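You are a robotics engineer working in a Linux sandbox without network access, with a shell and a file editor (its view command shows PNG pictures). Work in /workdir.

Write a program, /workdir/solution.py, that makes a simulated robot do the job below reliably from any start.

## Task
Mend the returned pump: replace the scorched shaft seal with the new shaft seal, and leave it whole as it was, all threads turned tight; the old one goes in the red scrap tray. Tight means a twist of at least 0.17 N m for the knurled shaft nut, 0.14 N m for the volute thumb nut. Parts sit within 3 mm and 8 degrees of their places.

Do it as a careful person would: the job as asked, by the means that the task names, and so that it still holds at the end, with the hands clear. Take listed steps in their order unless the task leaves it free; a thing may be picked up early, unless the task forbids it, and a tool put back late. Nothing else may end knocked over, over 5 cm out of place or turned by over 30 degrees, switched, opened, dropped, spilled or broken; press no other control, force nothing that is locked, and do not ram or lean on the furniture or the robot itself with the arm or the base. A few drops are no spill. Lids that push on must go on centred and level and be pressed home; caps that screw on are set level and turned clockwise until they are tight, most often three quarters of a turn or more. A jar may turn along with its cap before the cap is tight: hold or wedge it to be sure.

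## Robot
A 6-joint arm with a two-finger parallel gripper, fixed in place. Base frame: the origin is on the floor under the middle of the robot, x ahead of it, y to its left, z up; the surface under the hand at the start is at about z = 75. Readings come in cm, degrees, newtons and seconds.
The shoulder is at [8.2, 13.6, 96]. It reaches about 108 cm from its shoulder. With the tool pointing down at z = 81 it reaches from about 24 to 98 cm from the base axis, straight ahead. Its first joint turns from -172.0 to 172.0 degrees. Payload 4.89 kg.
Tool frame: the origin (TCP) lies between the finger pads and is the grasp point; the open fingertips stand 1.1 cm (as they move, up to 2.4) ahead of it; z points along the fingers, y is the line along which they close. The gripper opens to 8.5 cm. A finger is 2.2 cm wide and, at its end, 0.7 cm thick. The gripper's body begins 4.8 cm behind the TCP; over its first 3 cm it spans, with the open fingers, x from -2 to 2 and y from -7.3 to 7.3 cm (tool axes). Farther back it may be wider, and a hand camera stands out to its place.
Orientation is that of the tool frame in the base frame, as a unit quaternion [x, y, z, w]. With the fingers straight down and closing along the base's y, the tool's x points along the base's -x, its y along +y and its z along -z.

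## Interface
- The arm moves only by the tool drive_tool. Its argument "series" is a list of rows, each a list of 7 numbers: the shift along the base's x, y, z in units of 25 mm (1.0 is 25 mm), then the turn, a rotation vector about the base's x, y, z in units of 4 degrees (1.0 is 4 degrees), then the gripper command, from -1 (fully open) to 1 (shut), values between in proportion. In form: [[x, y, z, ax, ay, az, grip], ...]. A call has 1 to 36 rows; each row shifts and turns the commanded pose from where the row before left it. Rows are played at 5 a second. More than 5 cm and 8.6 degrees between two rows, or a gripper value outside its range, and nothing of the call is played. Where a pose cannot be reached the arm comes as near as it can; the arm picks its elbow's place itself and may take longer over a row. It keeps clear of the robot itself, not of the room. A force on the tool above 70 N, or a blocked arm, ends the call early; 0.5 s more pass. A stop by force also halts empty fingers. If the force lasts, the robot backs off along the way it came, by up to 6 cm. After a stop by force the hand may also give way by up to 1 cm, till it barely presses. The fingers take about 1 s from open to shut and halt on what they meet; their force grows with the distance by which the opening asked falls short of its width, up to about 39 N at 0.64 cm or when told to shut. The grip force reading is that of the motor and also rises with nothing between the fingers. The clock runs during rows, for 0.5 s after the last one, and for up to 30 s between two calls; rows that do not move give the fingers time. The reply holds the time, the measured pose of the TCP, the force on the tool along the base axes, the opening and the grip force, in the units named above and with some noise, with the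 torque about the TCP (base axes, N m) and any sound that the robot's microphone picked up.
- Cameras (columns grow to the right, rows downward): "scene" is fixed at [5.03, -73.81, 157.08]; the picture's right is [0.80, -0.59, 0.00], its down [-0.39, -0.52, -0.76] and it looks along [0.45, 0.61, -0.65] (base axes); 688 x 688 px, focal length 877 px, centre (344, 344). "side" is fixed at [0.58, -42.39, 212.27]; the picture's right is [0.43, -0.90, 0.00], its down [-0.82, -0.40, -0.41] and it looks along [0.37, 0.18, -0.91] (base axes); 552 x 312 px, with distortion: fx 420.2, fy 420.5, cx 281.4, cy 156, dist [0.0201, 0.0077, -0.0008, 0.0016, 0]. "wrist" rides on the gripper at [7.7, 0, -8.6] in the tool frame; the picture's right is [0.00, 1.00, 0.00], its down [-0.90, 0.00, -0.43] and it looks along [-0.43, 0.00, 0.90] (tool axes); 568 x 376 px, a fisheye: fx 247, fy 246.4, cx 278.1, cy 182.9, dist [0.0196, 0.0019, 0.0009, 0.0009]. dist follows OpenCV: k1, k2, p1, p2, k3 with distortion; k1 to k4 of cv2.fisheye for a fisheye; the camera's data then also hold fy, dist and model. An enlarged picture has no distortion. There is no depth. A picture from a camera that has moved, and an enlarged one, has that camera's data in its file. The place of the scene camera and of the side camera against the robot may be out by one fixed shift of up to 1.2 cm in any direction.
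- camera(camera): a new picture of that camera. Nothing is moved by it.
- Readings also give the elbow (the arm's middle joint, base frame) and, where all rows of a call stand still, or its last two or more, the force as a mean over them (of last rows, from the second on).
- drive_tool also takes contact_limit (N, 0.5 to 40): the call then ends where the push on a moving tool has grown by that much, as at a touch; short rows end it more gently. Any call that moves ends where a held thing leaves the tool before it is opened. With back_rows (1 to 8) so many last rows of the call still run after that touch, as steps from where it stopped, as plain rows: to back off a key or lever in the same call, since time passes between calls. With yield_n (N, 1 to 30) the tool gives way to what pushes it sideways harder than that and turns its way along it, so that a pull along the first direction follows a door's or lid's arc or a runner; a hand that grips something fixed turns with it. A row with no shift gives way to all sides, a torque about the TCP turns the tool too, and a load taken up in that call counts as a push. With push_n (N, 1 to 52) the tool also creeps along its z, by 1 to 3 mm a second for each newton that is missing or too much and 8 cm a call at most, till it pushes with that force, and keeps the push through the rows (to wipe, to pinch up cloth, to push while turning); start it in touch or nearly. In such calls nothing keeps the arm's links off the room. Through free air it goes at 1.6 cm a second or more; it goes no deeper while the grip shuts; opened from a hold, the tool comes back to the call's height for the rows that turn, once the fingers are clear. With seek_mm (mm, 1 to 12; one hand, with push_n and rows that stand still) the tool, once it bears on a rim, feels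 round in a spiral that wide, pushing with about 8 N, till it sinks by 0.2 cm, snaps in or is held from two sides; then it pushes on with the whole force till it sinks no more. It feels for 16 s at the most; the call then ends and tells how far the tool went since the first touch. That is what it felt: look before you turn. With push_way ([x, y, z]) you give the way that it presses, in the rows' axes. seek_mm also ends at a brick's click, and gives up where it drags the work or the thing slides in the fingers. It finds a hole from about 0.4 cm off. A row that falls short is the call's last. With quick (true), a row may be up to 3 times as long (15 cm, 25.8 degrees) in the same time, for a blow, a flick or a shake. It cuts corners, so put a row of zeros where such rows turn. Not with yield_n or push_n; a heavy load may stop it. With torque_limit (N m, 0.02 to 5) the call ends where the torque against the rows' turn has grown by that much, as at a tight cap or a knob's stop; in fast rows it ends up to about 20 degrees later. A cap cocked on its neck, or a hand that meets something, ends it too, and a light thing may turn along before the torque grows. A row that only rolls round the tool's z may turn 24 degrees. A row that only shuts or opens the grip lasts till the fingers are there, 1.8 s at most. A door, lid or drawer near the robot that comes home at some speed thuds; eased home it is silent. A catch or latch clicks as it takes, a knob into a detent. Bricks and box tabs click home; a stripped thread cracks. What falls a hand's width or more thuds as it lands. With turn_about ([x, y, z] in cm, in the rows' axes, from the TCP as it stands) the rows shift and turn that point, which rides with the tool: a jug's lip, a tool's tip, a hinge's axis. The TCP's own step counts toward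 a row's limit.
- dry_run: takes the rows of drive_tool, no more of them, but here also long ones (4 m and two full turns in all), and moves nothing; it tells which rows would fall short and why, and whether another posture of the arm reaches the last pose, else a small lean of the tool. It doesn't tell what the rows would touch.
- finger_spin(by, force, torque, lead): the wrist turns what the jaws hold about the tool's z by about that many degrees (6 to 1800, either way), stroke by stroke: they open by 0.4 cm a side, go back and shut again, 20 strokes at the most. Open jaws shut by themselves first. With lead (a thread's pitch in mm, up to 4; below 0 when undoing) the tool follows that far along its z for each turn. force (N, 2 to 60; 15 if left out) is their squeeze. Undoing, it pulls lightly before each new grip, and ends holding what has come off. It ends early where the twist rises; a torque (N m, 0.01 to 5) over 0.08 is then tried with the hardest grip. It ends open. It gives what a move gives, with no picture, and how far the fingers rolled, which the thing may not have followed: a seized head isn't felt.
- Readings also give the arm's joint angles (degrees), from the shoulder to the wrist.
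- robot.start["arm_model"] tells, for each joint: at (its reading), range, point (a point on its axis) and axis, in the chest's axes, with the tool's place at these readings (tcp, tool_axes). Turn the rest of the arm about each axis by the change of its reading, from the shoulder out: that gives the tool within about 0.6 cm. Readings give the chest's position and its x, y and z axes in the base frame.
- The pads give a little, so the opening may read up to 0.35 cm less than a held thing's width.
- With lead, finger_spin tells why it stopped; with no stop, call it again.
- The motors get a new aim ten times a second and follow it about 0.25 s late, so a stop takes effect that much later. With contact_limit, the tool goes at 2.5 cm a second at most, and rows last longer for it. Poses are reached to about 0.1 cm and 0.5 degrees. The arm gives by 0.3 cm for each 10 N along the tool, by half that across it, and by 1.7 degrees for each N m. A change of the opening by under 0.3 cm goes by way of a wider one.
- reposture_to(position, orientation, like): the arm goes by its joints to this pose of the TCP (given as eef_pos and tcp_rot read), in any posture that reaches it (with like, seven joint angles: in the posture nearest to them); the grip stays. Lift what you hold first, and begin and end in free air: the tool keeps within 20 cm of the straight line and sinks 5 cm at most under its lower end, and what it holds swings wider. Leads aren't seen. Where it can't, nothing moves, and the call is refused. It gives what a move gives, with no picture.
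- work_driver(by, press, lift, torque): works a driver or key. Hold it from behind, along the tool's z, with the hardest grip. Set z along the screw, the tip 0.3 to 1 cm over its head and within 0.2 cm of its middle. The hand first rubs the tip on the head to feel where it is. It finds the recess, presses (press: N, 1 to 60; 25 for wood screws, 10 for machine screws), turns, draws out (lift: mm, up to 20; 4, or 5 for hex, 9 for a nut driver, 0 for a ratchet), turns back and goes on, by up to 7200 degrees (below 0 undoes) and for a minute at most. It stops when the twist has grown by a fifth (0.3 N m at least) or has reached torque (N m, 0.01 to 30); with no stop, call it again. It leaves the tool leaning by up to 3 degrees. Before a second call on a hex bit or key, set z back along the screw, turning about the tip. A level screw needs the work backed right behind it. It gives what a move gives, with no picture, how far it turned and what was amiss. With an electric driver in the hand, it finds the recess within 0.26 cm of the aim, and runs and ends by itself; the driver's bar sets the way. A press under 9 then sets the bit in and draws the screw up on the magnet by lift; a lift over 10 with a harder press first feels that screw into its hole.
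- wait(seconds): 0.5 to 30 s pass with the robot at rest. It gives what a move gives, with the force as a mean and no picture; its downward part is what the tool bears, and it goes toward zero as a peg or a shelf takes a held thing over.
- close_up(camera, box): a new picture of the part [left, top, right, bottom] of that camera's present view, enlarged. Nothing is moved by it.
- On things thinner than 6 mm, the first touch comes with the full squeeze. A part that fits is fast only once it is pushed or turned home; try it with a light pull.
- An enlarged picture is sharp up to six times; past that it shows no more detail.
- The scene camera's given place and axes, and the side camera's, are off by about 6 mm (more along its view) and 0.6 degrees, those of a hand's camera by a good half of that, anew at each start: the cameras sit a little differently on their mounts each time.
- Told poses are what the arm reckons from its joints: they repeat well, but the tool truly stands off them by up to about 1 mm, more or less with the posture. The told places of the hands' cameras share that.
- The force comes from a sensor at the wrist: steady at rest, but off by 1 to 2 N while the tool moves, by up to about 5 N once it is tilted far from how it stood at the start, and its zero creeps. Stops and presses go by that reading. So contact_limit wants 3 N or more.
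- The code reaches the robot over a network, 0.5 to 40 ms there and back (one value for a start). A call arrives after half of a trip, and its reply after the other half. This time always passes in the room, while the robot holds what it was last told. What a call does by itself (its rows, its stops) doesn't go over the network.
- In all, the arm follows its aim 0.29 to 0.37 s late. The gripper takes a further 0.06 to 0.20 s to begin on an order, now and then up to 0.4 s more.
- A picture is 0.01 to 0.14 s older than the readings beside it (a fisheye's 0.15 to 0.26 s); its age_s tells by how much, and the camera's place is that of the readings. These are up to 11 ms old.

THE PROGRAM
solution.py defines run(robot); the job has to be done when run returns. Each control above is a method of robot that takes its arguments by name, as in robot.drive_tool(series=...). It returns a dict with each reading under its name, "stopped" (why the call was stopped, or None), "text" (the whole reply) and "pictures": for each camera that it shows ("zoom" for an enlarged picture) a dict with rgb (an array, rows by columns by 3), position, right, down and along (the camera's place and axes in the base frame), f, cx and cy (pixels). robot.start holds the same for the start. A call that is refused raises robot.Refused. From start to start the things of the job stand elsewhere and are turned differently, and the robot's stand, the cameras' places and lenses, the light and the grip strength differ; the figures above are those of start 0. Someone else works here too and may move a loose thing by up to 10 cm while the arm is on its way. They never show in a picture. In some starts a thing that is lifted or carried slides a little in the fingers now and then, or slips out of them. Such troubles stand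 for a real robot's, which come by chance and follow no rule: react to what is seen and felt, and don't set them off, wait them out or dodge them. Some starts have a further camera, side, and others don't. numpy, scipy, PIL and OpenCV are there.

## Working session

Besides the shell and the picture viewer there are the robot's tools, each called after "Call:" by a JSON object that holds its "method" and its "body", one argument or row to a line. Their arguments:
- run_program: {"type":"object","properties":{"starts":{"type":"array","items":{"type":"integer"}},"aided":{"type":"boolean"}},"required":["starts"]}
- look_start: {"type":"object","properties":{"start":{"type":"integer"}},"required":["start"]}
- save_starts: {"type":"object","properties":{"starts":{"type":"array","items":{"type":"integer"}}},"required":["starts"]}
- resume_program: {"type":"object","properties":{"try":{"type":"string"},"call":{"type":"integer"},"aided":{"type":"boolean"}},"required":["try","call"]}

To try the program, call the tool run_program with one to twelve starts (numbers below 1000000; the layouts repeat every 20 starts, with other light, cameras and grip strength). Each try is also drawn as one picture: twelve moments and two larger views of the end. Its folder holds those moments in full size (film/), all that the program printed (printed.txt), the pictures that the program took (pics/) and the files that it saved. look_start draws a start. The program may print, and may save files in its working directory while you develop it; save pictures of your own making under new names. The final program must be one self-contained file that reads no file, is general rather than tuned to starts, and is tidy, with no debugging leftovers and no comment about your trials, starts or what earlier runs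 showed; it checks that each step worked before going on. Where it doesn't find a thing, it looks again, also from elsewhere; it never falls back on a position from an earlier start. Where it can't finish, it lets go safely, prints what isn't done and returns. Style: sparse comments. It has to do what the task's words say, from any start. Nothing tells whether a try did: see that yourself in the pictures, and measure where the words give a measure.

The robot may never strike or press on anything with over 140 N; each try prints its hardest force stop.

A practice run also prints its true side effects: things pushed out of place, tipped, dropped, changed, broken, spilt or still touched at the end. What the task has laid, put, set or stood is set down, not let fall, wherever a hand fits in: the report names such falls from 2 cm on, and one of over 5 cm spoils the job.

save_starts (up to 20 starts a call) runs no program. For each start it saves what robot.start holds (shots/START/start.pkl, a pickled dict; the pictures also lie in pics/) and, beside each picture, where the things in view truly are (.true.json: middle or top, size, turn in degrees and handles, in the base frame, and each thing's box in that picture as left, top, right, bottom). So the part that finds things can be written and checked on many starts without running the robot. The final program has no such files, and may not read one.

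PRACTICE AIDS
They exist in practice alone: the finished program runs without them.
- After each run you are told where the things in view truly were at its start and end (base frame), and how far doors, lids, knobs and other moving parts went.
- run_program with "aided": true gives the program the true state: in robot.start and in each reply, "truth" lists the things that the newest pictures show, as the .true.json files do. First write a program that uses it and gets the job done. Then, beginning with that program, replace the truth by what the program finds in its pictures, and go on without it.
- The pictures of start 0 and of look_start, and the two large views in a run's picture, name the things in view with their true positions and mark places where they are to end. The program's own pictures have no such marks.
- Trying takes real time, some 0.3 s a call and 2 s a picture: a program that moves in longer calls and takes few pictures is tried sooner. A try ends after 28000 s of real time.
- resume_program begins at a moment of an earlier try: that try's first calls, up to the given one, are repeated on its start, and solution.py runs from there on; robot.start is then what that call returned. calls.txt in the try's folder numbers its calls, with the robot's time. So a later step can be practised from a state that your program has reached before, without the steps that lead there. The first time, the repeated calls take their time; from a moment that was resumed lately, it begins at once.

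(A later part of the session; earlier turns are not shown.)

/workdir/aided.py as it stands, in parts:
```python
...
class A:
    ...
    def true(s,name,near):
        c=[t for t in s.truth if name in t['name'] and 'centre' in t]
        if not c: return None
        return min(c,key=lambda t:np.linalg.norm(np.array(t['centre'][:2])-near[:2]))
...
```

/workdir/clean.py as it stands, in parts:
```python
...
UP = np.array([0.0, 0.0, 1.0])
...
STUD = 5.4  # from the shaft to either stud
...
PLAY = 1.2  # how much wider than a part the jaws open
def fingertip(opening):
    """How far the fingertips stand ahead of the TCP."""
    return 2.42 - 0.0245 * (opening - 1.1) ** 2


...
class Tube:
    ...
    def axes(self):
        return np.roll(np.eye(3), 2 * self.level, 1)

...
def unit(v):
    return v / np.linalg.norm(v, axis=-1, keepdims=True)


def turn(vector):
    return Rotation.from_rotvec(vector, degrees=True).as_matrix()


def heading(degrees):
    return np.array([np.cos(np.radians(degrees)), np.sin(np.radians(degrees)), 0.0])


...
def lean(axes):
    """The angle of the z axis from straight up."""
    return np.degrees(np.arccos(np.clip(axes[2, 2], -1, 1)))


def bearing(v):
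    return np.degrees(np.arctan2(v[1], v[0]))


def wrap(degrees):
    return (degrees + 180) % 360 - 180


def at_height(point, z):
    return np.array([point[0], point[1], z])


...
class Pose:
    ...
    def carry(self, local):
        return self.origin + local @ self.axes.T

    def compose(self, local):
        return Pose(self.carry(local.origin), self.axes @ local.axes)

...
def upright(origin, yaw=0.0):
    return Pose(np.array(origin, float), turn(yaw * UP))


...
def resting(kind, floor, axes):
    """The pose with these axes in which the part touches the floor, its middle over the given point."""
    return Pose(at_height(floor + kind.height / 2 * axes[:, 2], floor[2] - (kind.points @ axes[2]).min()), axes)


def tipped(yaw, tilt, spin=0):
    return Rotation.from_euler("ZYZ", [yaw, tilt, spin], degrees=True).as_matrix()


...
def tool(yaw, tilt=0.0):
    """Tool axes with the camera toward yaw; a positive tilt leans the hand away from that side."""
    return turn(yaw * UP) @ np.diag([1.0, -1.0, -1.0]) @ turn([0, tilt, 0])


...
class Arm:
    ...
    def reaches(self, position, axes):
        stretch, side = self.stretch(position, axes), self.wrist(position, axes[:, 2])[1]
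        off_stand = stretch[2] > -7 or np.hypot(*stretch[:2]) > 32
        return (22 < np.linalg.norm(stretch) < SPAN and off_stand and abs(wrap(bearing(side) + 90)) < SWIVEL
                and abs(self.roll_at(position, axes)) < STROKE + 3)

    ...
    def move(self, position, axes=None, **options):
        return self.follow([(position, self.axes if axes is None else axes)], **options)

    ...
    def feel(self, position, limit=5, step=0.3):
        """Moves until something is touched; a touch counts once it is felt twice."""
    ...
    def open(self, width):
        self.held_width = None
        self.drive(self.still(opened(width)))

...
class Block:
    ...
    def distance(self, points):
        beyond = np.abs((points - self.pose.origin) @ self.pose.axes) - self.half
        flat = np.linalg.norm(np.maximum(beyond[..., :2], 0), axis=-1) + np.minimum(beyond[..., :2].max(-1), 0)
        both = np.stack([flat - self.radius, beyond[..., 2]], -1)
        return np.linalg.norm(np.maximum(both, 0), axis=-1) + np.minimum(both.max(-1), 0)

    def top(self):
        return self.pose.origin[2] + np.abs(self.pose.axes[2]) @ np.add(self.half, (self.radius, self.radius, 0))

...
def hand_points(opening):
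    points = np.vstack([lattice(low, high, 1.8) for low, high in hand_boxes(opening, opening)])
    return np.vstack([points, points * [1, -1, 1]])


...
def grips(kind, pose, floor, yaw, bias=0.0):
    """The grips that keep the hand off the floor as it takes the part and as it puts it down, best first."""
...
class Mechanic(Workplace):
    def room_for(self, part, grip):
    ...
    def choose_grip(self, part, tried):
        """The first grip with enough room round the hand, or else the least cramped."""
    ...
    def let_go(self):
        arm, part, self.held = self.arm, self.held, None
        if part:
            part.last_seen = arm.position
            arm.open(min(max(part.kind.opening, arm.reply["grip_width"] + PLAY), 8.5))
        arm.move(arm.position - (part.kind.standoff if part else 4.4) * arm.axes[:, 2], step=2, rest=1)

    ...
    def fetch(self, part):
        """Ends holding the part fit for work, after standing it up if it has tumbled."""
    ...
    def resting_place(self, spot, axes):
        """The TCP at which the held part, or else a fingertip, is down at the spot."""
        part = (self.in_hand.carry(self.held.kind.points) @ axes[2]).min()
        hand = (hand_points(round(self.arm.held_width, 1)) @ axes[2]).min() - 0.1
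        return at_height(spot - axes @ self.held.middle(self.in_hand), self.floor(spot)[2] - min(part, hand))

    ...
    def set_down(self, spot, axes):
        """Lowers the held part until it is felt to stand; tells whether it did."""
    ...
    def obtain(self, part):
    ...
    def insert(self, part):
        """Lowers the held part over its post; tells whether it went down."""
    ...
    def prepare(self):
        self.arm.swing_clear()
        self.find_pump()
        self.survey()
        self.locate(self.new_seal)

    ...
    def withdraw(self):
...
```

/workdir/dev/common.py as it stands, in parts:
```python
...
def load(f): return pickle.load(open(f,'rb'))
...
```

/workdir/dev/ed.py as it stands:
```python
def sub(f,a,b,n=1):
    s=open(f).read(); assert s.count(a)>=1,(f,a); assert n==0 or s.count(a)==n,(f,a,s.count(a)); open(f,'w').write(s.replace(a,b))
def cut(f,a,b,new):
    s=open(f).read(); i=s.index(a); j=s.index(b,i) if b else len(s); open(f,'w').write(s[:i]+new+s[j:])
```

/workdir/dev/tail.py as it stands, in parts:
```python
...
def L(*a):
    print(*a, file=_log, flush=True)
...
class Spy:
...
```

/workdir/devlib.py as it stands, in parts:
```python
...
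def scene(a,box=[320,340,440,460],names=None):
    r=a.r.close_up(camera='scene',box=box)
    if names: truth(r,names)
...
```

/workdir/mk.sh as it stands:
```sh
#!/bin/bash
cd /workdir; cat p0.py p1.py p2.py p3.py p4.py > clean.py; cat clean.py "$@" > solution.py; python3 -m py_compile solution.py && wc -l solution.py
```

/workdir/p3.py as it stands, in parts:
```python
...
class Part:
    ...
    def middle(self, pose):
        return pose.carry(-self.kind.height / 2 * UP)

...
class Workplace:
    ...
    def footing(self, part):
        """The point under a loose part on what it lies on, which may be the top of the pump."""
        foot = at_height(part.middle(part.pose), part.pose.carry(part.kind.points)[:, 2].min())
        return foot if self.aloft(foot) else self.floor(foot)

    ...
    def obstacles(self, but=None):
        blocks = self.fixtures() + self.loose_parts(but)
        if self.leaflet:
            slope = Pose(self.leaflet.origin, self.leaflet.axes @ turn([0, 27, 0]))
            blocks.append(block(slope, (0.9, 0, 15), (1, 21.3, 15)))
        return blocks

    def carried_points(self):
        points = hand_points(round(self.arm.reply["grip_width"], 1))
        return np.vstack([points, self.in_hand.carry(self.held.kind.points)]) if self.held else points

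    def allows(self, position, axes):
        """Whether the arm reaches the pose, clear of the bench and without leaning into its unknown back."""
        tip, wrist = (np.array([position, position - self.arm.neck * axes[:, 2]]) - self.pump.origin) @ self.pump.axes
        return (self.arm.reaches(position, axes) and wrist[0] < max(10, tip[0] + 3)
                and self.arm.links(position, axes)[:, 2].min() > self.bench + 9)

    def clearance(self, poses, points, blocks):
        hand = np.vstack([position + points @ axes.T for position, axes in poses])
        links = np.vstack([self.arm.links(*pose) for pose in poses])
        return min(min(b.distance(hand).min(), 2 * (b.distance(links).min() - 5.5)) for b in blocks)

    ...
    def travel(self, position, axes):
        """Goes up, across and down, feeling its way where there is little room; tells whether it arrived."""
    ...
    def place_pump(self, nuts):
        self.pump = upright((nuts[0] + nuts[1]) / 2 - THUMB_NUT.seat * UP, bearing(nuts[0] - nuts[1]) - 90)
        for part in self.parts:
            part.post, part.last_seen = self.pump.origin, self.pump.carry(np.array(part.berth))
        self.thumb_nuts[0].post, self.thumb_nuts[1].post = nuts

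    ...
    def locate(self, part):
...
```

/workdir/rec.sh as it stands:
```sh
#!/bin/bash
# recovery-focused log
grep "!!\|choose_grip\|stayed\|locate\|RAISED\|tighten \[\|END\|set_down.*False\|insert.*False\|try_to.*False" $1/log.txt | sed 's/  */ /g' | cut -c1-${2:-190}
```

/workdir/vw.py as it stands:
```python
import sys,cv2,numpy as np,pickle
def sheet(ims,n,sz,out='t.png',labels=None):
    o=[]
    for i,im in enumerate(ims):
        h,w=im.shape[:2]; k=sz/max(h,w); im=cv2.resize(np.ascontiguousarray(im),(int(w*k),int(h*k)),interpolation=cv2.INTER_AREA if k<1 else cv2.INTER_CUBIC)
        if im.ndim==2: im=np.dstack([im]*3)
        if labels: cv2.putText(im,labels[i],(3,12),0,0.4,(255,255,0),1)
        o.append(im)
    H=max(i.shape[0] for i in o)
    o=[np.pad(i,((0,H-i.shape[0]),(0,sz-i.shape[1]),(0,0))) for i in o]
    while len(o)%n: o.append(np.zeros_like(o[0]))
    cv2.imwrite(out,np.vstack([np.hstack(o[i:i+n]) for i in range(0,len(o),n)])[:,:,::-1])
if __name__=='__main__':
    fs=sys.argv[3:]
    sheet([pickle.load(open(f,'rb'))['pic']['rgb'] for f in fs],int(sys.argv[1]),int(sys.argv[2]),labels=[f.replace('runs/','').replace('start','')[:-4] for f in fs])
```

```bash
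cd /workdir && nproc; free -g | head -2; cat dev/slips.py; for s in 402 407 433; do echo "== $s"; grep -n wait runs/027_start$s/calls.txt; done; ls runs | tail -70 | tr '\n' ' '
```

```text
2
               total        used        free      shared  buff/cache   available
Mem:               3           0           3           0           0           3
import glob,re,sys
sys.path.insert(0,'/workdir/dev')
from lib import *
for f in sorted(glob.glob('/workdir/runs/0*/log.txt')):
    run=f.split('/')[-2]
    if int(run[:3])<int(sys.argv[1]): continue
    pump=None; held=None; ls=open(f).readlines(); out=[]; t0=0; n=0
    for i,l in enumerate(ls):
        if '] measure_pump' in l and 'True' in l and 'P(' in l:
            try: pump=parse_pose(l)
            except Exception: pass
        m=re.search(r'\[(\d+) c\d+ p\d+\] close_on \[(.*?) P.*True',l)
        if m: held=m[2]; t0=int(m[1]); n+=1
        m=re.search(r'!! (\d+) (\S+) (\[.*?\]).*left the',l)
        if m and pump:
            p=((np.array(eval(m[3]))-pump.origin)@pump.axes).round(0).astype(int)
            out.append(f'#{n} {held} {p.tolist()} dt{float(m[2])-t0:.0f}')
    if out: print(run[:3],run[9:],n,'|','; '.join(out))
== 402
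135:135 236.4 s wait
328:328 568.4 s wait
== 407
284:284 496.6 s wait
== 433
81:81 133.1 s wait
152:152 261.5 s wait
021_start115 021_start7 022_start101 022_start102 022_start11 022_start110 022_start114 022_start115 022_start16 022_start17 023_start122 023_start123 023_start126 023_start130 023_start131 023_start132 023_start134 023_start135 023_start136 023_start137 023_start138 023_start139 024_start140 024_start141 024_start142 024_start143 024_start144 024_start145 024_start146 024_start147 024_start148 024_start149 024_start153 024_start154 025_start151 025_start152 025_start155 025_start156 025_start157 025_start158 025_start159 025_start160 025_start162 025_start164 025_start167 025_start170 026_start301 026_start303 026_start305 026_start306 026_start308 026_start309 026_start312 026_start313 026_start314 026_start316 026_start318 026_start319 027_start400 027_start402 027_start404 027_start407 027_start410 027_start411 027_start415 027_start417 027_start421 027_start425 027_start426 027_start433 
```

View /workdir/runs/027_start417/film/00_0s.png

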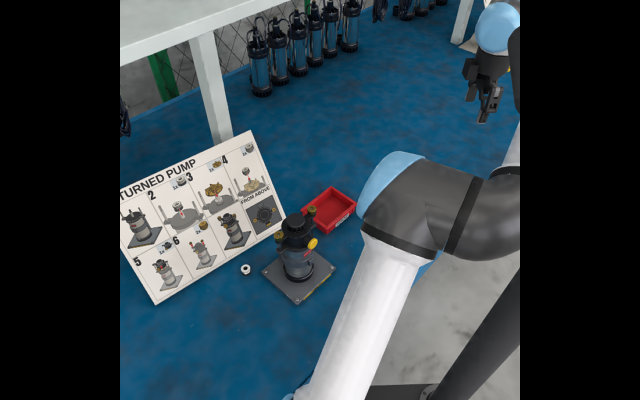

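```bash
cd /workdir && cat > dev/cover.py <<'E'
from lib import *
import time,multiprocessing as mp
st=pickle.load(open('/workdir/shots/17/start.pkl','rb'))
def world(name):
    m=Mechanic(types.SimpleNamespace(start=st))
    m.pump=upright([24,-56.6,75],-45)
    m.place_pump([m.pump.carry(np.array([0,s*STUD,21.7])) for s in (1,-1)])
    m.tray=upright(m.pump.carry(np.array([8,-21,0.])),-135)
    m.leaflet=upright(m.pump.carry(np.array([18,11,0.])),-45)
    part={'thumb':m.thumb_nuts[1],'seal':m.new_seal,'imp':m.impeller,'shaft':m.shaft_nut}[name]
    for p in m.parts[:{'thumb':2,'shaft':4,'imp':5,'seal':7}[name]]: p.fitted=False
    return m,part
def cases(name):
    m,part=world(name); k=part.kind
    ways=[('up',0,0),('inv',0,180)]+([('par',90,90),('par2',-90,90),('diag',45,90),('perp',0,90),('perp2',180,90)] if k.size<2 else [])
    for edge,out,half,side in (('back',0,6.9,7.4),('left',90,7.4,6.9),('front',180,6.9,7.4),('right',-90,7.4,6.9)):
        for t in (-0.9,-0.45,0,0.45,0.9) if edge=='back' else (-0.9,0,0.5):
            for w,yaw,tilt in ways:
                p=resting(k,np.zeros(3),tipped(out+yaw,tilt))
                d=-(p.carry(k.points)@heading(out)).min()
                p.origin=p.origin+(half+d)*heading(out)+t*side*heading(out+90)
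                yield name,f'{edge} {t} {w}',m.pump.compose(p)
    if k.size<2:
      for a in (30,60,90,135,180,-90):
        for w,yaw,tilt in ways[:3]+ways[5:6]:
            p=resting(k,UP*1.0+(5.4 if a not in(180,) else 5.6)*heading(a),tipped(a+yaw,tilt))
            if a==30: continue
            yield name,f'plate {a} {w}',m.pump.compose(p)
def work(c):
    name,label,pose=c; m,part=world(name); part.pose=pose; t=time.process_time()
    try:
        g=m.choose_grip(part,[]); r=m.room_for(part,g); p=pose.compose(g.tool)
        return name,label,r,f'gain{g.gain} w{g.width} yaw{wrap(bearing(p.axes[:,0])-m.yaw):.0f} tx{np.degrees(np.arcsin(p.axes[2,0])):.0f} ty{np.degrees(np.arcsin(p.axes[2,1])):.0f} {time.process_time()-t:.1f}s'
    except Stuck: return name,label,-9,''
if __name__=='__main__':
    cs=[c for n in sys.argv[1:] for c in cases(n)]
    with mp.Pool(2) as P: R=P.map(work,cs,chunksize=2)
    for r in R:
        if r[2]<0.1: print(r[0],r[1],f'{r[2]:.2f}',r[3])
    print(len(R),'cases;',sum(r[2]<0.1 for r in R),'below 0.1;',sum(r[2]<0.5 for r in R),'below 0.5')
E
cd dev && export OMP_NUM_THREADS=1 OPENBLAS_NUM_THREADS=1 && time python3 cover.py thumb
```

```text
thumb back -0.9 up -0.29 gain0 w2.2 yaw-90 tx60 ty0 19.2s
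thumb back -0.9 inv -0.35 gain1 w2.2 yaw-90 tx60 ty0 17.1s
thumb back -0.9 par -0.35 gain0 w2.2 yaw-90 tx45 ty0 7.0s
thumb back -0.9 par2 -0.42 gain0 w2.2 yaw-90 tx15 ty-0 7.6s
thumb back -0.45 up -0.26 gain0 w2.2 yaw-90 tx45 ty0 16.6s
thumb back -0.45 inv -0.23 gain1 w2.2 yaw-120 tx60 ty0 17.3s
thumb back -0.45 par -0.26 gain0 w2.2 yaw-90 tx38 ty0 8.7s
thumb back -0.45 par2 -0.26 gain1 w2.2 yaw-90 tx45 ty-0 8.8s
thumb back -0.45 diag -0.84 gain0 w2.2 yaw-139 tx14 ty-15 4.8s
thumb back -0.45 perp2 -0.20 gain0 w2.2 yaw-180 tx-0 ty-15 8.5s
thumb back 0 up -0.66 gain0 w2.2 yaw-45 tx7 ty0 20.0s
thumb back 0 inv -0.73 gain0 w2.2 yaw-150 tx-7 ty0 19.6s
thumb back 0 par -9.00 
thumb back 0 par2 -9.00 
thumb back 0 diag -0.56 gain0 w2.2 yaw-135 tx-7 ty0 4.3s
thumb back 0 perp -0.62 gain0 w2.2 yaw-180 tx0 ty-15 4.7s
thumb back 0 perp2 -0.80 gain0 w1.7 yaw-90 tx45 ty0 7.9s
thumb back 0.45 up -0.26 gain0 w2.2 yaw90 tx45 ty0 17.4s
thumb back 0.45 inv -0.26 gain0 w2.2 yaw90 tx30 ty-0 20.7s
thumb back 0.45 par -0.26 gain1 w2.2 yaw90 tx45 ty-0 9.8s
thumb back 0.45 par2 -0.26 gain0 w2.2 yaw90 tx38 ty0 7.9s
thumb back 0.45 diag -0.17 gain0 w2.2 yaw43 tx-7 ty15 5.6s
thumb back 0.45 perp2 -0.20 gain0 w2.2 yaw-180 tx-0 ty15 8.0s
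thumb left -0.9 diag -0.02 gain0 w1.7 yaw-135 tx0 ty-0 6.2s
thumb left 0.5 diag -0.10 gain1 w2.2 yaw-41 tx-14 ty-15 5.7s
thumb left 0.5 perp2 0.01 gain0 w2.2 yaw90 tx0 ty-15 14.3s
thumb front 0.5 inv -0.09 gain0 w2.2 yaw150 tx38 ty0 24.3s
thumb right -0.9 diag 0.06 gain0 w2.2 yaw-45 tx-0 ty15 7.1s
thumb right 0.5 inv -0.00 gain0 w2.2 yaw-105 tx45 ty0 18.6s
thumb right 0.5 diag -0.06 gain0 w2.2 yaw-43 tx7 ty15 2.9s
thumb right 0.5 perp2 -0.07 gain0 w2.2 yaw-71 tx50 ty15 9.6s
thumb plate 60 inv -0.02 gain1 w2.2 yaw75 tx60 ty-0 21.0s
thumb plate 60 par -0.11 gain0 w1.7 yaw-120 tx-30 ty0 4.2s
thumb plate 135 inv 0.07 gain0 w2.2 yaw-45 tx-30 ty0 25.2s
118 cases; 34 below 0.1; 75 below 0.5
real	8m54.776s
user	17m39.874s
sys	0m0.153s
```

```bash
cd /workdir && python3 - <<'E'
import sys; sys.path.insert(0,'dev')
from ed import *
sub('dev/cover.py',"def work(c):",'''def fast_choose(m,part):
    best,most=None,-0.9
    blocks=[b for b in m.obstacles(part) if b.top()>m.footing(part)[2]+0.3]
    near=[b for b in blocks if b.distance(part.pose.origin)<12]
    for bias in (0,0.6,-0.6):
        for grip in grips(part.kind,part.pose,m.footing(part)[2],m.yaw,bias):
            p=part.pose.compose(grip.tool)
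            if not m.allows(p.origin,p.axes): continue
            pts=p.carry(hand_points(grip.width+PLAY))
            if any(b.distance(pts).min()<=most+0.05 and b.distance(pts).min()<=0.5 for b in near): continue
            room=m.room_for(part,grip)
            if room>0.3: return grip
            if room>most+0.05: best,most=grip,room
    if best is None: raise Stuck
    return best
def work(c):''')
sub('dev/cover.py',"g=m.choose_grip(part,[])","g=fast_choose(m,part)")
sub('dev/cover.py',"    cs=[c for n in sys.argv[1:] for c in cases(n)]","    cs=[c for n in sys.argv[2:] for c in cases(n) if re.search(sys.argv[1],c[1])]")
E
python3 - <<'E'
import pickle,numpy as np,cv2,sys
sys.path.insert(0,'/workdir')
ims=[]
for i in (0,2,7,13,17,5):
    s=pickle.load(open(f'/workdir/shots/{i}/start.pkl','rb'))
    im=cv2.resize(s['pictures']['scene']['rgb'],(500,500)); cv2.putText(im,str(i),(5,25),0,1,(255,255,0),2); ims.append(im)
cv2.imwrite('/workdir/t.png',np.vstack([np.hstack(ims[:3]),np.hstack(ims[3:])])[:,:,::-1])
E
```

```text
(no output)
```

View /workdir/t.png

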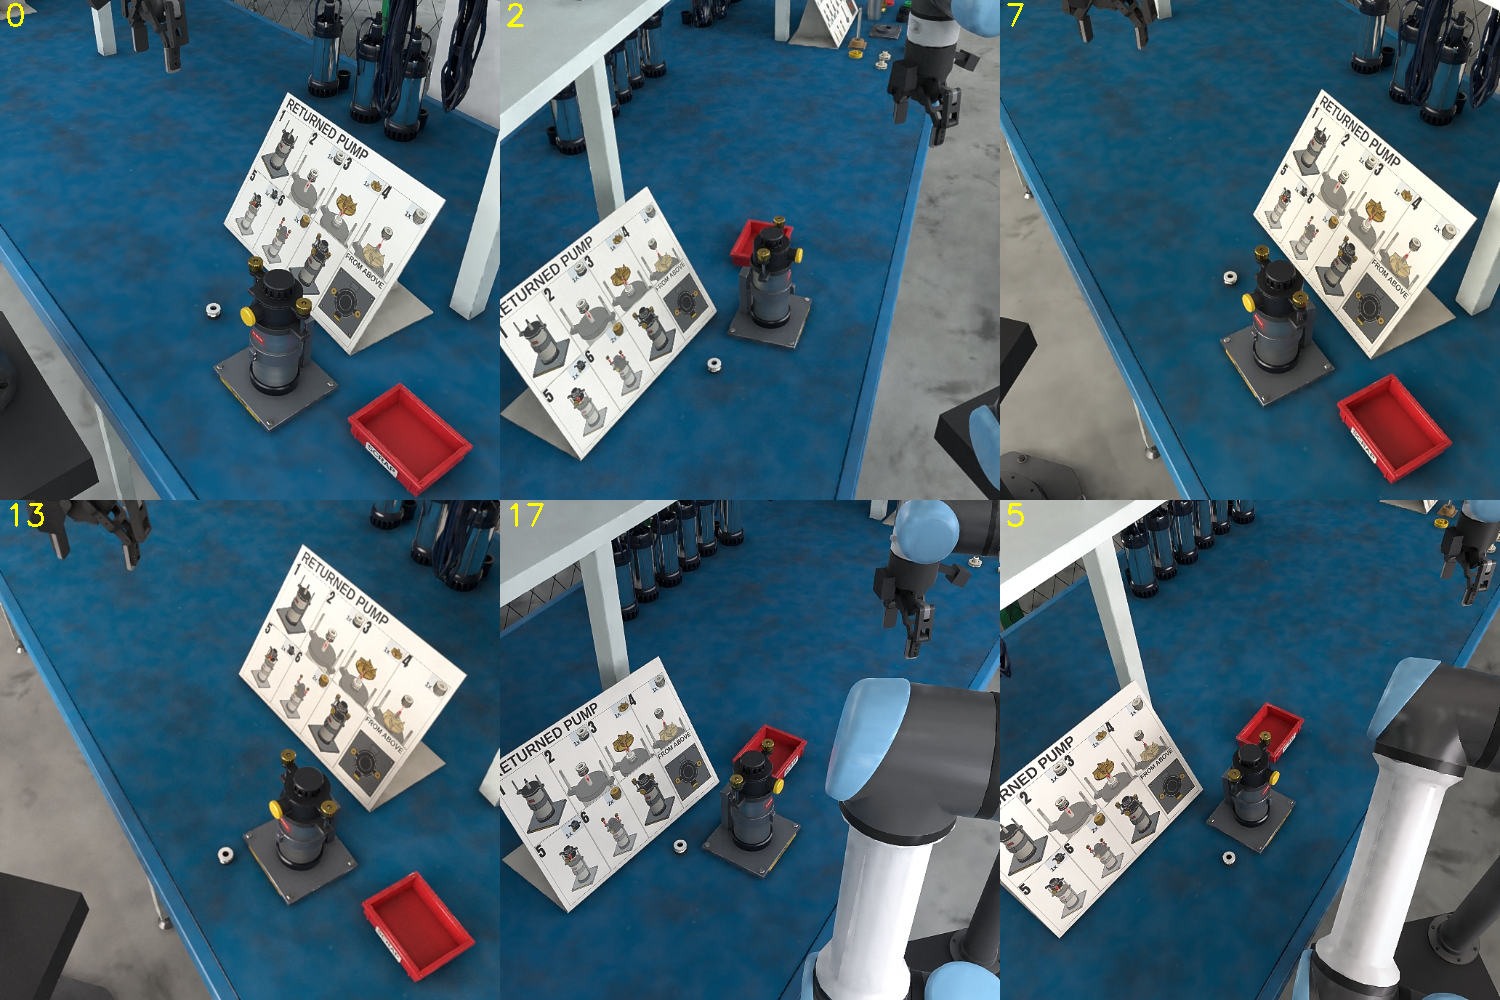

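```bash
cd /workdir/dev && cat > t25.py <<'E'
from lib import *
def ray(pic,u,v):
    k=pic['rgb'].shape[1]/500; u*=k; v*=pic['rgb'].shape[0]/500
    return np.array(pic['position']),unit(np.array(pic['along'])+np.array(pic['right'])*(u-pic['cx'])/pic['f']+np.array(pic['down'])*(v-pic['cy'])/pic['f'])
def pumpof(i):
    t=json.load(open(glob.glob(f'/workdir/shots/{i}/pics/*scene.true.json')[0]))
    t=t if isinstance(t,list) else t['things']
    n=[np.array(x.get('middle',x.get('centre'))) for x in t if 'thumb' in x['name']]
    c=(n[0]+n[1])/2; return upright(at_height(c,75),0 if i==0 else -45)
for i,pts in ((0,[(450,308),(472,320),(100,55),(352,353)]),(7,[(455,303),(477,314),(370,357)]),(13,[(480,297)])):
    pic=pickle.load(open(f'/workdir/shots/{i}/start.pkl','rb'))['pictures']['scene']; P=pumpof(i)
    for u,v in pts:
        e,d=ray(pic,u,v); p=e+d*(75-e[2])/d[2]; print(i,(u,v),(p-P.origin)@P.axes, p@P.axes)
# shelf edge: height if it were at a given v
for i,pts in ((2,[(0,115),(160,0),(85,60)]),(17,[(0,100),(165,0),(95,50)]),(5,[(0,85),(140,0)])):
    pic=pickle.load(open(f'/workdir/shots/{i}/start.pkl','rb'))['pictures']['scene']; P=pumpof(i)
    for u,v in pts:
        e,d=ray(pic,u,v); e=(e-P.origin)@P.axes; d=d@P.axes
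        print(i,(u,v),'pump v abs',(P.origin@P.axes)[0].round(1),[ (vv,(e+d*(vv-e[0])/d[0])[1:].round(0)) for vv in (25,30,35,40)])
E
python3 t25.py
```

```text
0 (450, 308) [34.76 -7.48  0.  ] [ 81.76 -30.48  75.  ]
0 (472, 320) [ 35.56 -11.73   0.  ] [ 82.56 -34.73  75.  ]
0 (100, 55) [ 33.58 129.77   0.  ] [ 80.58 106.77  75.  ]
0 (352, 353) [13.34 -4.68  0.  ] [ 60.34 -27.68  75.  ]
7 (455, 303) [37.15 -5.77  0.  ] [ 99.12 -33.81  75.  ]
7 (477, 314) [38.83 -9.83  0.  ] [100.81 -37.87  75.  ]
7 (370, 357) [15.39 -7.6  -0.  ] [ 77.37 -35.63  75.  ]
13 (480, 297) [35.96 -8.61  0.  ] [ 97.97 -21.62  75.  ]
2 (0, 115) pump v abs 62.0 [(25, array([35., 59.])), (30, array([29., 55.])), (35, array([23., 52.])), (40, array([17., 48.]))]
2 (160, 0) pump v abs 62.0 [(25, array([-14.,  58.])), (30, array([-25.,  54.])), (35, array([-36.,  50.])), (40, array([-47.,  46.]))]
2 (85, 60) pump v abs 62.0 [(25, array([14., 58.])), (30, array([ 6., 54.])), (35, array([-2., 50.])), (40, array([-11.,  46.]))]
17 (0, 100) pump v abs 52.0 [(25, array([27., 60.])), (30, array([23., 57.])), (35, array([19., 53.])), (40, array([16., 50.]))]
17 (165, 0) pump v abs 52.0 [(25, array([-9., 60.])), (30, array([-16.,  57.])), (35, array([-22.,  54.])), (40, array([-28.,  51.]))]
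17 (95, 50) pump v abs 52.0 [(25, array([ 8., 59.])), (30, array([ 3., 56.])), (35, array([-2., 52.])), (40, array([-7., 49.]))]
5 (0, 85) pump v abs 52.0 [(25, array([19., 61.])), (30, array([16., 57.])), (35, array([13., 54.])), (40, array([11., 51.]))]
5 (140, 0) pump v abs 52.0 [(25, array([-8., 60.])), (30, array([-13.,  57.])), (35, array([-18.,  53.])), (40, array([-24.,  50.]))]
```

```bash
cd /workdir && python3 - <<'E'
import sys; sys.path.insert(0,'dev')
from ed import *
sub('p3.py','''        """Whether the arm reaches the pose, clear of the bench and without leaning into its unknown back."""
        tip, wrist = (np.array([position, position - self.arm.neck * axes[:, 2]]) - self.pump.origin) @ self.pump.axes
        return (self.arm.reaches(position, axes) and wrist[0] < max(10, tip[0] + 3)
''','''        """Whether the arm reaches the pose, clear of the bench and without leaning into its unknown back."""
        tip, wrist = (np.array([position, position - self.arm.neck * axes[:, 2]]) - self.pump.origin) @ self.pump.axes
        return (self.arm.reaches(position, axes) and wrist[0] < max(21 if self.leaflet else 10, tip[0] + 3)
''')
E
./mk.sh; cd dev && export OMP_NUM_THREADS=1 OPENBLAS_NUM_THREADS=1 && time python3 cover.py back thumb
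```

```text
1570 solution.py
thumb back -0.45 inv -0.14 gain0 w2.2 yaw-180 tx-15 ty0 0.8s
thumb back -0.45 diag -0.15 gain0 w1.7 yaw-45 tx30 ty0 1.1s
thumb back -0.45 perp2 0.04 gain0 w2.2 yaw-180 tx-8 ty-0 0.5s
thumb back 0 par -0.07 gain0 w1.7 yaw-180 tx-15 ty0 0.5s
thumb back 0 par2 -0.07 gain0 w1.7 yaw-180 tx-15 ty0 0.5s
thumb back 0 diag -0.53 gain0 w1.7 yaw-45 tx15 ty0 1.6s
thumb back 0.45 inv -0.14 gain0 w2.2 yaw-180 tx-15 ty0 1.1s
thumb back 0.45 perp2 0.04 gain0 w2.2 yaw-180 tx-8 ty-0 0.5s
35 cases; 8 below 0.1; 34 below 0.5
real	0m12.012s
user	0m23.069s
sys	0m0.110s
```

```bash
cd /workdir/dev && export OMP_NUM_THREADS=1 OPENBLAS_NUM_THREADS=1 && time python3 cover.py . thumb shaft seal imp | awk '$(NF-6) < -0.05 || /cases/ || / -9.00/' ; sed -i 's/np.array(\[18,11,0.\])/np.array([float(os.environ.get("LV",18)),11,0.])/; s/^import time,/import os,time,/' cover.py; echo ---- near leaflet; LV=13.5 python3 cover.py back thumb seal imp | awk '$(NF-6) < -0.05 || /cases/ || / -9.00/'
```

```text
thumb back -0.45 inv -0.14 gain0 w2.2 yaw-180 tx-15 ty0 0.8s
thumb back -0.45 diag -0.15 gain0 w1.7 yaw-45 tx30 ty0 0.9s
thumb back 0 par -0.07 gain0 w1.7 yaw-180 tx-15 ty0 0.7s
thumb back 0 par2 -0.07 gain0 w1.7 yaw-180 tx-15 ty0 0.7s
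thumb back 0 diag -0.53 gain0 w1.7 yaw-45 tx15 ty0 1.7s
thumb back 0.45 inv -0.14 gain0 w2.2 yaw-180 tx-15 ty0 0.9s
thumb left 0.5 diag -0.10 gain1 w2.2 yaw-41 tx-14 ty-15 0.4s
thumb front 0.5 inv -0.09 gain0 w2.2 yaw150 tx38 ty0 0.8s
thumb right 0.5 diag -0.06 gain0 w2.2 yaw-43 tx7 ty15 0.4s
shaft back -0.45 inv -0.14 gain0 w2.4 yaw-180 tx-7 ty0 0.8s
shaft back -0.45 diag -0.19 gain0 w1.7 yaw-45 tx30 ty0 0.5s
shaft back 0 diag -0.13 gain0 w2.4 yaw45 tx15 ty-0 0.7s
shaft back 0.45 inv -0.14 gain0 w2.4 yaw-180 tx-7 ty0 0.8s
shaft left 0.5 diag -0.16 gain1 w2.4 yaw-41 tx-14 ty-15 0.4s
shaft front 0.5 inv -0.08 gain0 w2.4 yaw150 tx38 ty0 0.8s
shaft right 0.5 diag -0.13 gain0 w2.4 yaw-45 tx-0 ty15 0.6s
382 cases; 37 below 0.1; 283 below 0.5
---- near leaflet
thumb back -0.45 inv -0.23 gain1 w2.2 yaw-120 tx60 ty0 0.7s
thumb back -0.45 par -0.12 gain0 w2.2 yaw-98 tx29 ty-15 0.7s
thumb back -0.45 diag -0.15 gain0 w1.7 yaw-45 tx30 ty0 1.1s
thumb back -0.45 perp2 -0.20 gain0 w2.2 yaw-180 tx-0 ty-15 0.6s
thumb back 0 up -0.33 gain0 w2.2 yaw-45 tx22 ty0 1.0s
thumb back 0 inv -0.68 gain0 w2.2 yaw-165 tx-7 ty0 1.3s
real	1m12.966s
user	2m24.230s
sys	0m0.108s
awk: cmd. line:1: (FILENAME=- FNR=9) fatal: attempt to access field -1
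```

```bash
cd /workdir && ./mk.sh dev/tail.py
```

```text
1648 solution.py
```

Call:
{"method": "run_program", "body": {
  "starts": [417],
  "aided": true
}}

```text
start 417: the program ran to its end; ended at 1306 s after 756 calls; force stops 0; side effects: none; picture: runs/028_start417/film.png
truly, at the start (base frame, cm): new shaft seal middle [34.8, -53.4, 75.9], turned -144.0 degrees; pump volute middle [19.7, -52.2, 94.1], turned -135.0 degrees; volute thumb nut middle [24.3, -49.2, 95.8], turned -135.0 degrees; volute thumb nut middle [16.7, -56.9, 95.8], turned -135.0 degrees; red scrap tray top [11.3, -73.5, 75.4], turned -135.0 degrees
truly, at the end (base frame, cm): new shaft seal middle [20.5, -53.0, 91.9], turned -145.0 degrees; pump volute middle [19.7, -52.2, 94.1], turned -135.0 degrees; volute thumb nut middle [24.3, -49.2, 95.8], turned -56.0 degrees; volute thumb nut middle [16.7, -56.9, 95.8], turned -127.0 degrees; scorched shaft seal middle [11.2, -73.4, 76.3], turned -135.0 degrees; red scrap tray top [11.3, -73.5, 75.4], turned -135.0 degrees; red scrap tray middle [11.3, -73.5, 76.7], turned -135.0 degrees; leaflet middle [46.1, -64.4, 88.3], turned -142.0 degrees
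Done: the pump has its new seal and all three nuts are tight.
```

```bash
cd /workdir && ./rec.sh runs/028_start417 200 | head -50; grep "examine \[right" runs/028_start417/log.txt | head -5 | sed 's/  */ /g' | cut -c1-200
```

```text
[47 c33 p17] locate [new seal] -> None 
 [466 c256 p44] locate [scorched seal] -> None 
 [472 c258 p45] locate [new seal] -> None 
 [472 c258 p45] choose_grip [new seal []] -> G(gain2 w2.6 ang0 o[-0. -0. 0.84] relR(0,0)) 
 [477 c261 p46] stayed [new seal] -> True 
 [507 c278 p50] locate [impeller] -> None 
 [507 c278 p50] choose_grip [impeller []] -> G(gain2 w1.9 ang0 o[-0. -0. 1.85] relR(0,0)) 
 [511 c281 p51] stayed [impeller] -> True 
 [540 c301 p55] locate [shaft nut] -> None 
 [540 c301 p55] choose_grip [shaft nut []] -> G(gain2 w2.4 ang0 o[-0. -0. 1.2] relR(0,0)) 
 [545 c304 p56] stayed [shaft nut] -> True 
 [660 c370 p59] tighten [shaft nut] -> False Tz 3 3 1 -1 2 0 2 1 2 3 3
 [692 c393 p59] tighten [shaft nut] -> False Tz 1 1 2 3 1 3 0 2 4 4 4
 [713 c407 p59] tighten [shaft nut] -> True Tz 9 19 24 26 26
[716 c410 p60] try_to_tighten [shaft nut] -> True 
 [719 c412 p61] locate [volute] -> None 
 [719 c412 p61] choose_grip [volute []] -> G(gain2 w4.4 ang0 o[-0. -0. 0.5] relR(0,0)) 
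 [725 c415 p62] stayed [volute] -> True 
 [762 c435 p66] locate [left thumb nut] -> None 
 [762 c435 p66] choose_grip [left thumb nut []] -> G(gain2 w2.2 ang0 o[-0. -0. 1.2] relR(0,0)) 
 [769 c438 p67] stayed [left thumb nut] -> True 
 !! 444 780.3 [40.11, -29.59, 91.1] ['stopped in row 10: the held thing left the tool; the commanded pose is now the measured one']
 insert [left thumb nut] RAISED Dropped 
 try_to_fit [left thumb nut] RAISED Dropped 
 [797 c455 p72] locate [left thumb nut] -> None 
 [797 c455 p72] choose_grip [left thumb nut []] -> G(gain1 w2.2 ang120 o[-0.37 1.4 -2.3 ] relR(0,-30)) 
 [808 c458 p73] stayed [left thumb nut] -> True 
 [835 c471 p75] choose_grip [left thumb nut []] -> G(gain1 w2.2 ang38 o[-1.52 0. 0.88] relR(0,-38)) 
 [845 c474 p76] stayed [left thumb nut] -> True 
 [874 c490 p78] choose_grip [left thumb nut []] -> G(gain2 w2.2 ang0 o[-0. -0. 1.2] relR(0,0)) 
 [879 c493 p79] stayed [left thumb nut] -> True 
 [976 c541 p83] locate [right thumb nut] -> None 
 [976 c541 p83] choose_grip [right thumb nut []] -> G(gain2 w2.2 ang0 o[-0. -0. 1.2] relR(0,0)) 
 [984 c544 p84] stayed [right thumb nut] -> True 
 [1107 c615 p87] tighten [left thumb nut] -> False Tz 2 3 2 2 2 3 2 3 2 0 3
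 [1138 c636 p87] tighten [right thumb nut] -> False Tz 4 2 3 2 2 3 1 1 2 4 3
 [1166 c656 p87] tighten [left thumb nut] -> False Tz 2 2 3 2 1 1 1 1 3 2
 [1196 c677 p87] tighten [right thumb nut] -> False Tz 3 4 4 2 3 2 3 3 4 5 10
 [1242 c709 p87] tighten [left thumb nut] -> True Tz 16 8 14 8 16 14 19 23 26 19 14 21 17 6 4 9 19 17 18 13 12 20 31
 [1269 c728 p87] tighten [right thumb nut] -> True Tz 23 21 30 24 16 19 11 7 12 34
 [1296 c748 p87] tighten [left thumb nut] -> True Tz 5 24 16 10 13 2 15 27 22 20 25
[1304 c754 p89] try_to_tighten [left thumb nut right thumb nut] -> True 
END pump volute 0 [91.0, 97.2]
END volute thumb nut 0 [95.0, 96.7]
END volute thumb nut 0 [95.0, 96.7]
 [254 c139 p25] examine [right thumb nut [ 52.91 -26.07 75.01] 1.5] -> P([ 52.91 -26.07 76.71] z=[0. 0. 1.] yaw=0.0 fit=0.74) 
 [976 c541 p83] examine [right thumb nut [ 52.91 -26.07 75.01]] -> P([ 52.94 -26. 76.71] z=[0. 0. 1.] yaw=0.0 fit=0.70) 
 [984 c544 p84] examine [right thumb nut [ 52.94 -26. 75.01]] -> P([ 52.9 -26.07 76.71] z=[0. 0. 1.] yaw=0.0 fit=0.71) 
```

```bash
cd /workdir && cat > dev/corner.py <<'E'


def run(robot):
    try:
        m = Mechanic(Spy(robot)); arm = m.arm
        L('LEVER', (arm.mount.origin @ arm.mount.axes).round(3).tolist())
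        rng = np.random.default_rng(int(robot.start['pictures']['wrist']['rgb'].sum()))
        m.prepare(); nut = m.thumb_nuts[0]
        def local(p): return ((p - m.pump.origin) @ m.pump.axes).round(1)
        L('   !! leaflet', local(m.leaflet.origin) if m.leaflet else None)
        for trial in range(3):
            try:
                m.obtain(nut)
                for _ in range(200):
                    u = rng.uniform(-7, 7); side = rng.choice([-1, 1])
                    axes = tool(m.yaw + 90 * side + rng.uniform(-12, 12), 60)
                    spot = m.pump.carry(np.array([10.2, u, 0]))
                    p = m.resting_place(spot, axes)
                    way = [p, p + 5 * UP, p + 11 * UP, p - 4.4 * axes[:, 2]]
                    if m.allows(p, axes) and m.clearance([(q, axes) for q in way], m.carried_points(), m.obstacles()) > 1.0: break
                else:
                    L('   !! no place'); break
                m.set_down(spot, axes); m.locate(nut)
                mid = local(nut.middle(nut.pose)); L('   !! laid', mid, lean(nut.pose.axes))
                options = []
                for side, sideways in itertools.product((-1, 1), (0, 8, 16)):
                    axes = turn(sideways * m.pump.axes[:, 1]) @ tool(m.yaw + 90 * side)
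                    a, b = (m.pump.carry(np.array([v, mid[1], 0.6])) - fingertip(0) * axes[:, 2] for v in (mid[0] + 2.4, 9.6))
                    options.append((m.clearance([(a, axes), (b, axes), (b + 8 * UP, axes), (b + 16 * UP, axes)], hand_points(0.0), m.obstacles(nut)) - sideways / 40, a, b, axes))
                room, a, b, axes = max(options, key=lambda o: o[0])
                if room > 0.3 and 8 < mid[0] < 13 and abs(mid[1]) < 7.5:
                    arm.open(0.0); m.travel(a + 3 * UP, axes); arm.feel(a); arm.feel(b, limit=3, step=0.2)
                    arm.move(arm.position + 0.5 * m.pump.axes[:, 0]); arm.move(arm.position + 4 * UP); arm.open(3.4)
                m.locate(nut)
                L('   !! CASE', local(nut.middle(nut.pose)), 'axis', (nut.pose.axes[:, 2] @ m.pump.axes).round(2))
                m.fetch(nut)
                L('   !! FETCHED'); print('fetched')
            except Dropped:
                L('   !! slip'); m.let_go()
            except Stuck as e:
                L('   !! STUCK', e); print('stuck', e); break
        m.withdraw()
    except Exception:
        L(traceback.format_exc()); print(traceback.format_exc()[-600:])
E
./mk.sh dev/tail.py dev/corner.py
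```

```text
1692 solution.py
```

Call:
{"method": "run_program", "body": {
  "starts": [177,172,180,187,193,184],
  "aided": true
}}

```text
start 177: the program ran to its end; ended at 153 s after 87 calls; force stops 0; side effects: none; picture: runs/029_start177/film.png
truly, at the start (base frame, cm): new shaft seal middle [34.8, -53.4, 75.9], turned -144.0 degrees; pump volute middle [19.7, -52.2, 94.1], turned -135.0 degrees; knurled shaft nut middle [20.5, -53.0, 95.4], turned -135.0 degrees; volute thumb nut middle [24.3, -49.2, 95.8], turned -135.0 degrees; volute thumb nut middle [16.7, -56.9, 95.8], turned -135.0 degrees; red scrap tray top [11.3, -73.5, 75.4], turned -135.0 degrees
truly, at the end (base frame, cm): new shaft seal middle [34.8, -53.4, 75.9], turned -144.0 degrees; pump volute middle [19.7, -52.2, 94.1], turned -135.0 degrees; knurled shaft nut middle [20.5, -53.0, 95.4], turned -135.0 degrees; volute thumb nut middle [47.4, -20.5, 75.8], turned -109.0 degrees; volute thumb nut middle [16.7, -56.9, 95.8], turned -135.0 degrees; red scrap tray top [11.3, -73.5, 75.4], turned -135.0 degrees

start 172: the program ran to its end; ended at 147 s after 92 calls; force stops 0; side effects: none; picture: runs/029_start172/film.png
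truly, at the start (base frame, cm): new shaft seal middle [34.5, -81.9, 75.9], turned 75.0 degrees; pump volute middle [26.8, -66.4, 94.1], turned -135.0 degrees; volute thumb nut middle [31.4, -63.4, 95.8], turned -135.0 degrees; volute thumb nut middle [23.8, -71.0, 95.8], turned -135.0 degrees; red scrap tray top [18.4, -87.7, 75.4], turned -135.0 degrees
truly, at the end (base frame, cm): new shaft seal middle [34.5, -81.9, 75.9], turned 75.0 degrees; pump volute middle [26.8, -66.4, 94.1], turned -135.0 degrees; knurled shaft nut middle [27.6, -67.2, 95.4], turned -135.0 degrees; volute thumb nut middle [54.4, -34.7, 75.8], turned -117.0 degrees; volute thumb nut middle [23.8, -71.0, 95.8], turned -135.0 degrees; red scrap tray top [18.4, -87.7, 75.4], turned -135.0 degrees; leaflet middle [60.9, -67.9, 88.3], turned -139.0 degrees

start 180: the program ran to its end; ended at 288 s after 151 calls; force stops 0; side effects: none; picture: runs/029_start180/film.png
truly, at the start (base frame, cm): new shaft seal middle [47.2, -5.1, 75.9], turned -42.0 degrees; pump volute middle [45.8, -23.0, 94.1], turned -90.0 degrees; knurled shaft nut middle [47.0, -23.0, 95.4], turned -90.0 degrees; volute thumb nut middle [47.0, -17.6, 95.8], turned -90.0 degrees; volute thumb nut middle [47.0, -28.4, 95.8], turned -90.0 degrees; red scrap tray top [55.0, -44.0, 75.4], turned -90.0 degrees
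truly, at the end (base frame, cm): new shaft seal middle [47.2, -5.1, 75.9], turned -42.0 degrees; pump volute middle [45.8, -23.0, 94.1], turned -90.0 degrees; knurled shaft nut middle [47.0, -23.0, 95.4], turned -90.0 degrees; volute thumb nut middle [43.0, 19.0, 75.8], turned 61.0 degrees; volute thumb nut middle [47.0, -28.4, 95.8], turned -90.0 degrees; red scrap tray top [55.0, -44.0, 75.4], turned -90.0 degrees
fetched
fetched

start 187: the program ran to its end; ended at 151 s after 86 calls; force stops 0; side effects: none; picture: runs/029_start187/film.png
truly, at the start (base frame, cm): new shaft seal middle [38.5, -51.1, 75.9], turned -54.0 degrees; pump volute middle [23.2, -62.8, 94.1], turned -135.0 degrees; knurled shaft nut middle [24.0, -63.6, 95.4], turned -135.0 degrees; volute thumb nut middle [27.8, -59.8, 95.8], turned -135.0 degrees; volute thumb nut middle [20.2, -67.5, 95.8], turned -135.0 degrees; red scrap tray top [14.8, -84.1, 75.4], turned -135.0 degrees
truly, at the end (base frame, cm): new shaft seal middle [38.5, -51.1, 75.9], turned -54.0 degrees; pump volute middle [23.2, -62.8, 94.1], turned -135.0 degrees; knurled shaft nut middle [24.0, -63.6, 95.4], turned -135.0 degrees; volute thumb nut middle [51.0, -31.1, 75.8], turned -117.0 degrees; volute thumb nut middle [20.2, -67.5, 95.8], turned -135.0 degrees; red scrap tray top [14.8, -84.1, 75.4], turned -135.0 degrees

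start 193: the program ran to its end; ended at 318 s after 157 calls; force stops 0; side effects: none; picture: runs/029_start193/film.png
truly, at the start (base frame, cm): new shaft seal middle [30.2, -41.1, 75.9], turned 100.0 degrees; pump volute middle [33.8, -52.2, 94.1], turned -135.0 degrees; volute thumb nut middle [38.5, -49.2, 95.8], turned -135.0 degrees; volute thumb nut middle [30.8, -56.9, 95.8], turned -135.0 degrees; red scrap tray top [25.4, -73.5, 75.4], turned -135.0 degrees
truly, at the end (base frame, cm): new shaft seal middle [30.2, -41.1, 75.9], turned 100.0 degrees; pump volute middle [33.8, -52.2, 94.1], turned -135.0 degrees; knurled shaft nut middle [34.6, -53.0, 95.4], turned -135.0 degrees; volute thumb nut middle [61.4, -20.5, 75.8], turned -49.0 degrees; volute thumb nut middle [30.8, -56.9, 95.8], turned -135.0 degrees; red scrap tray top [25.4, -73.5, 75.4], turned -135.0 degrees; leaflet middle [66.7, -53.9, 88.3], turned -131.0 degrees
fetched
fetched

start 184: the program ran to its end; ended at 153 s after 90 calls; force stops 0; side effects: none; picture: runs/029_start184/film.png
truly, at the start (base frame, cm): new shaft seal middle [31.1, -44.4, 75.9], turned 1.0 degrees; pump volute middle [19.7, -59.3, 94.1], turned -135.0 degrees; knurled shaft nut middle [20.5, -60.1, 95.4], turned -135.0 degrees; volute thumb nut middle [24.3, -56.3, 95.8], turned -135.0 degrees; volute thumb nut middle [16.7, -63.9, 95.8], turned -135.0 degrees; red scrap tray top [11.3, -80.6, 75.4], turned -135.0 degrees
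truly, at the end (base frame, cm): new shaft seal middle [31.1, -44.4, 75.9], turned 1.0 degrees; pump volute middle [19.7, -59.3, 94.1], turned -135.0 degrees; knurled shaft nut middle [20.5, -60.1, 95.4], turned -135.0 degrees; volute thumb nut middle [47.3, -27.5, 75.8], turned -110.0 degrees; volute thumb nut middle [16.7, -63.9, 95.8], turned -135.0 degrees; red scrap tray top [11.3, -80.6, 75.4], turned -135.0 degrees; leaflet middle [51.2, -58.1, 88.3], turned -125.0 degrees
```

```bash
cd /workdir && for s in 177 172 180 187 193 184; do echo "== $s"; grep '!!\|choose_grip\|RAISED' runs/029_start$s/log.txt | sed 's/  */ /g' | cut -c1-170; done
```

```text
== 177
 !! leaflet [17.1 11.2 0. ]
 !! no place
== 172
 !! leaflet [14.9 24. 0. ]
 !! no place
== 180
 !! leaflet [15.3 17.6 0. ]
 !! laid [10.1 6.1 1. ] 58.28509736184212
 !! CASE [10.1 6.1 1. ] axis [-0.23 0.82 0.53]
 [165 c92 p23] choose_grip [left thumb nut []] -> G(gain1 w2.2 ang22 o[-1.3 -0.38 1.11] relR(0,-22)) 
 [202 c108 p26] choose_grip [left thumb nut []] -> G(gain2 w2.2 ang0 o[-0. -0. 1.2] relR(0,0)) 
 !! FETCHED
 !! laid [10.3 6.1 1.1] 58.24480398632249
 !! CASE [10.3 6.1 1.1] axis [-0.08 0.84 0.53]
 [249 c132 p32] choose_grip [left thumb nut []] -> G(gain2 w2.2 ang0 o[-0.72 0.2 1.3 ] relR(0,0)) 
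 !! FETCHED
 !! no place
== 187
 !! leaflet [14.8 12.5 0. ]
 !! no place
== 193
 !! leaflet [14.1 21.6 0. ]
 !! laid [10.3 6.8 1.1] 56.97026043730258
 !! CASE [10.3 6.8 1.1] axis [-0.14 0.83 0.54]
 [164 c92 p23] choose_grip [left thumb nut []] -> G(gain2 w2.2 ang0 o[-0.56 0.23 1.4 ] relR(0,0)) 
 [172 c95 p24] choose_grip [left thumb nut []] -> G(gain0 w2.2 ang8 o[ 0.17 -0.17 1.18] relR(135,7)) 
 [180 c98 p25] choose_grip [left thumb nut []] -> G(gain2 w2.2 ang0 o[-0.56 -0.21 1.3 ] relR(0,0)) 
 !! FETCHED
 !! laid [9.8 6.5 1.2] 56.44657637567904
 !! CASE [9.8 6.5 1.2] axis [-0.31 0.77 0.55]
 [233 c123 p31] choose_grip [left thumb nut []] -> G(gain1 w2.2 ang15 o[-1.12 -0.49 1.04] relR(0,-15)) 
 [288 c139 p35] choose_grip [left thumb nut []] -> G(gain2 w2.2 ang0 o[-0. -0. 1.2] relR(0,0)) 
 !! FETCHED
 !! no place
== 184
 !! leaflet [11.1 21.7 0. ]
 !! no place
```

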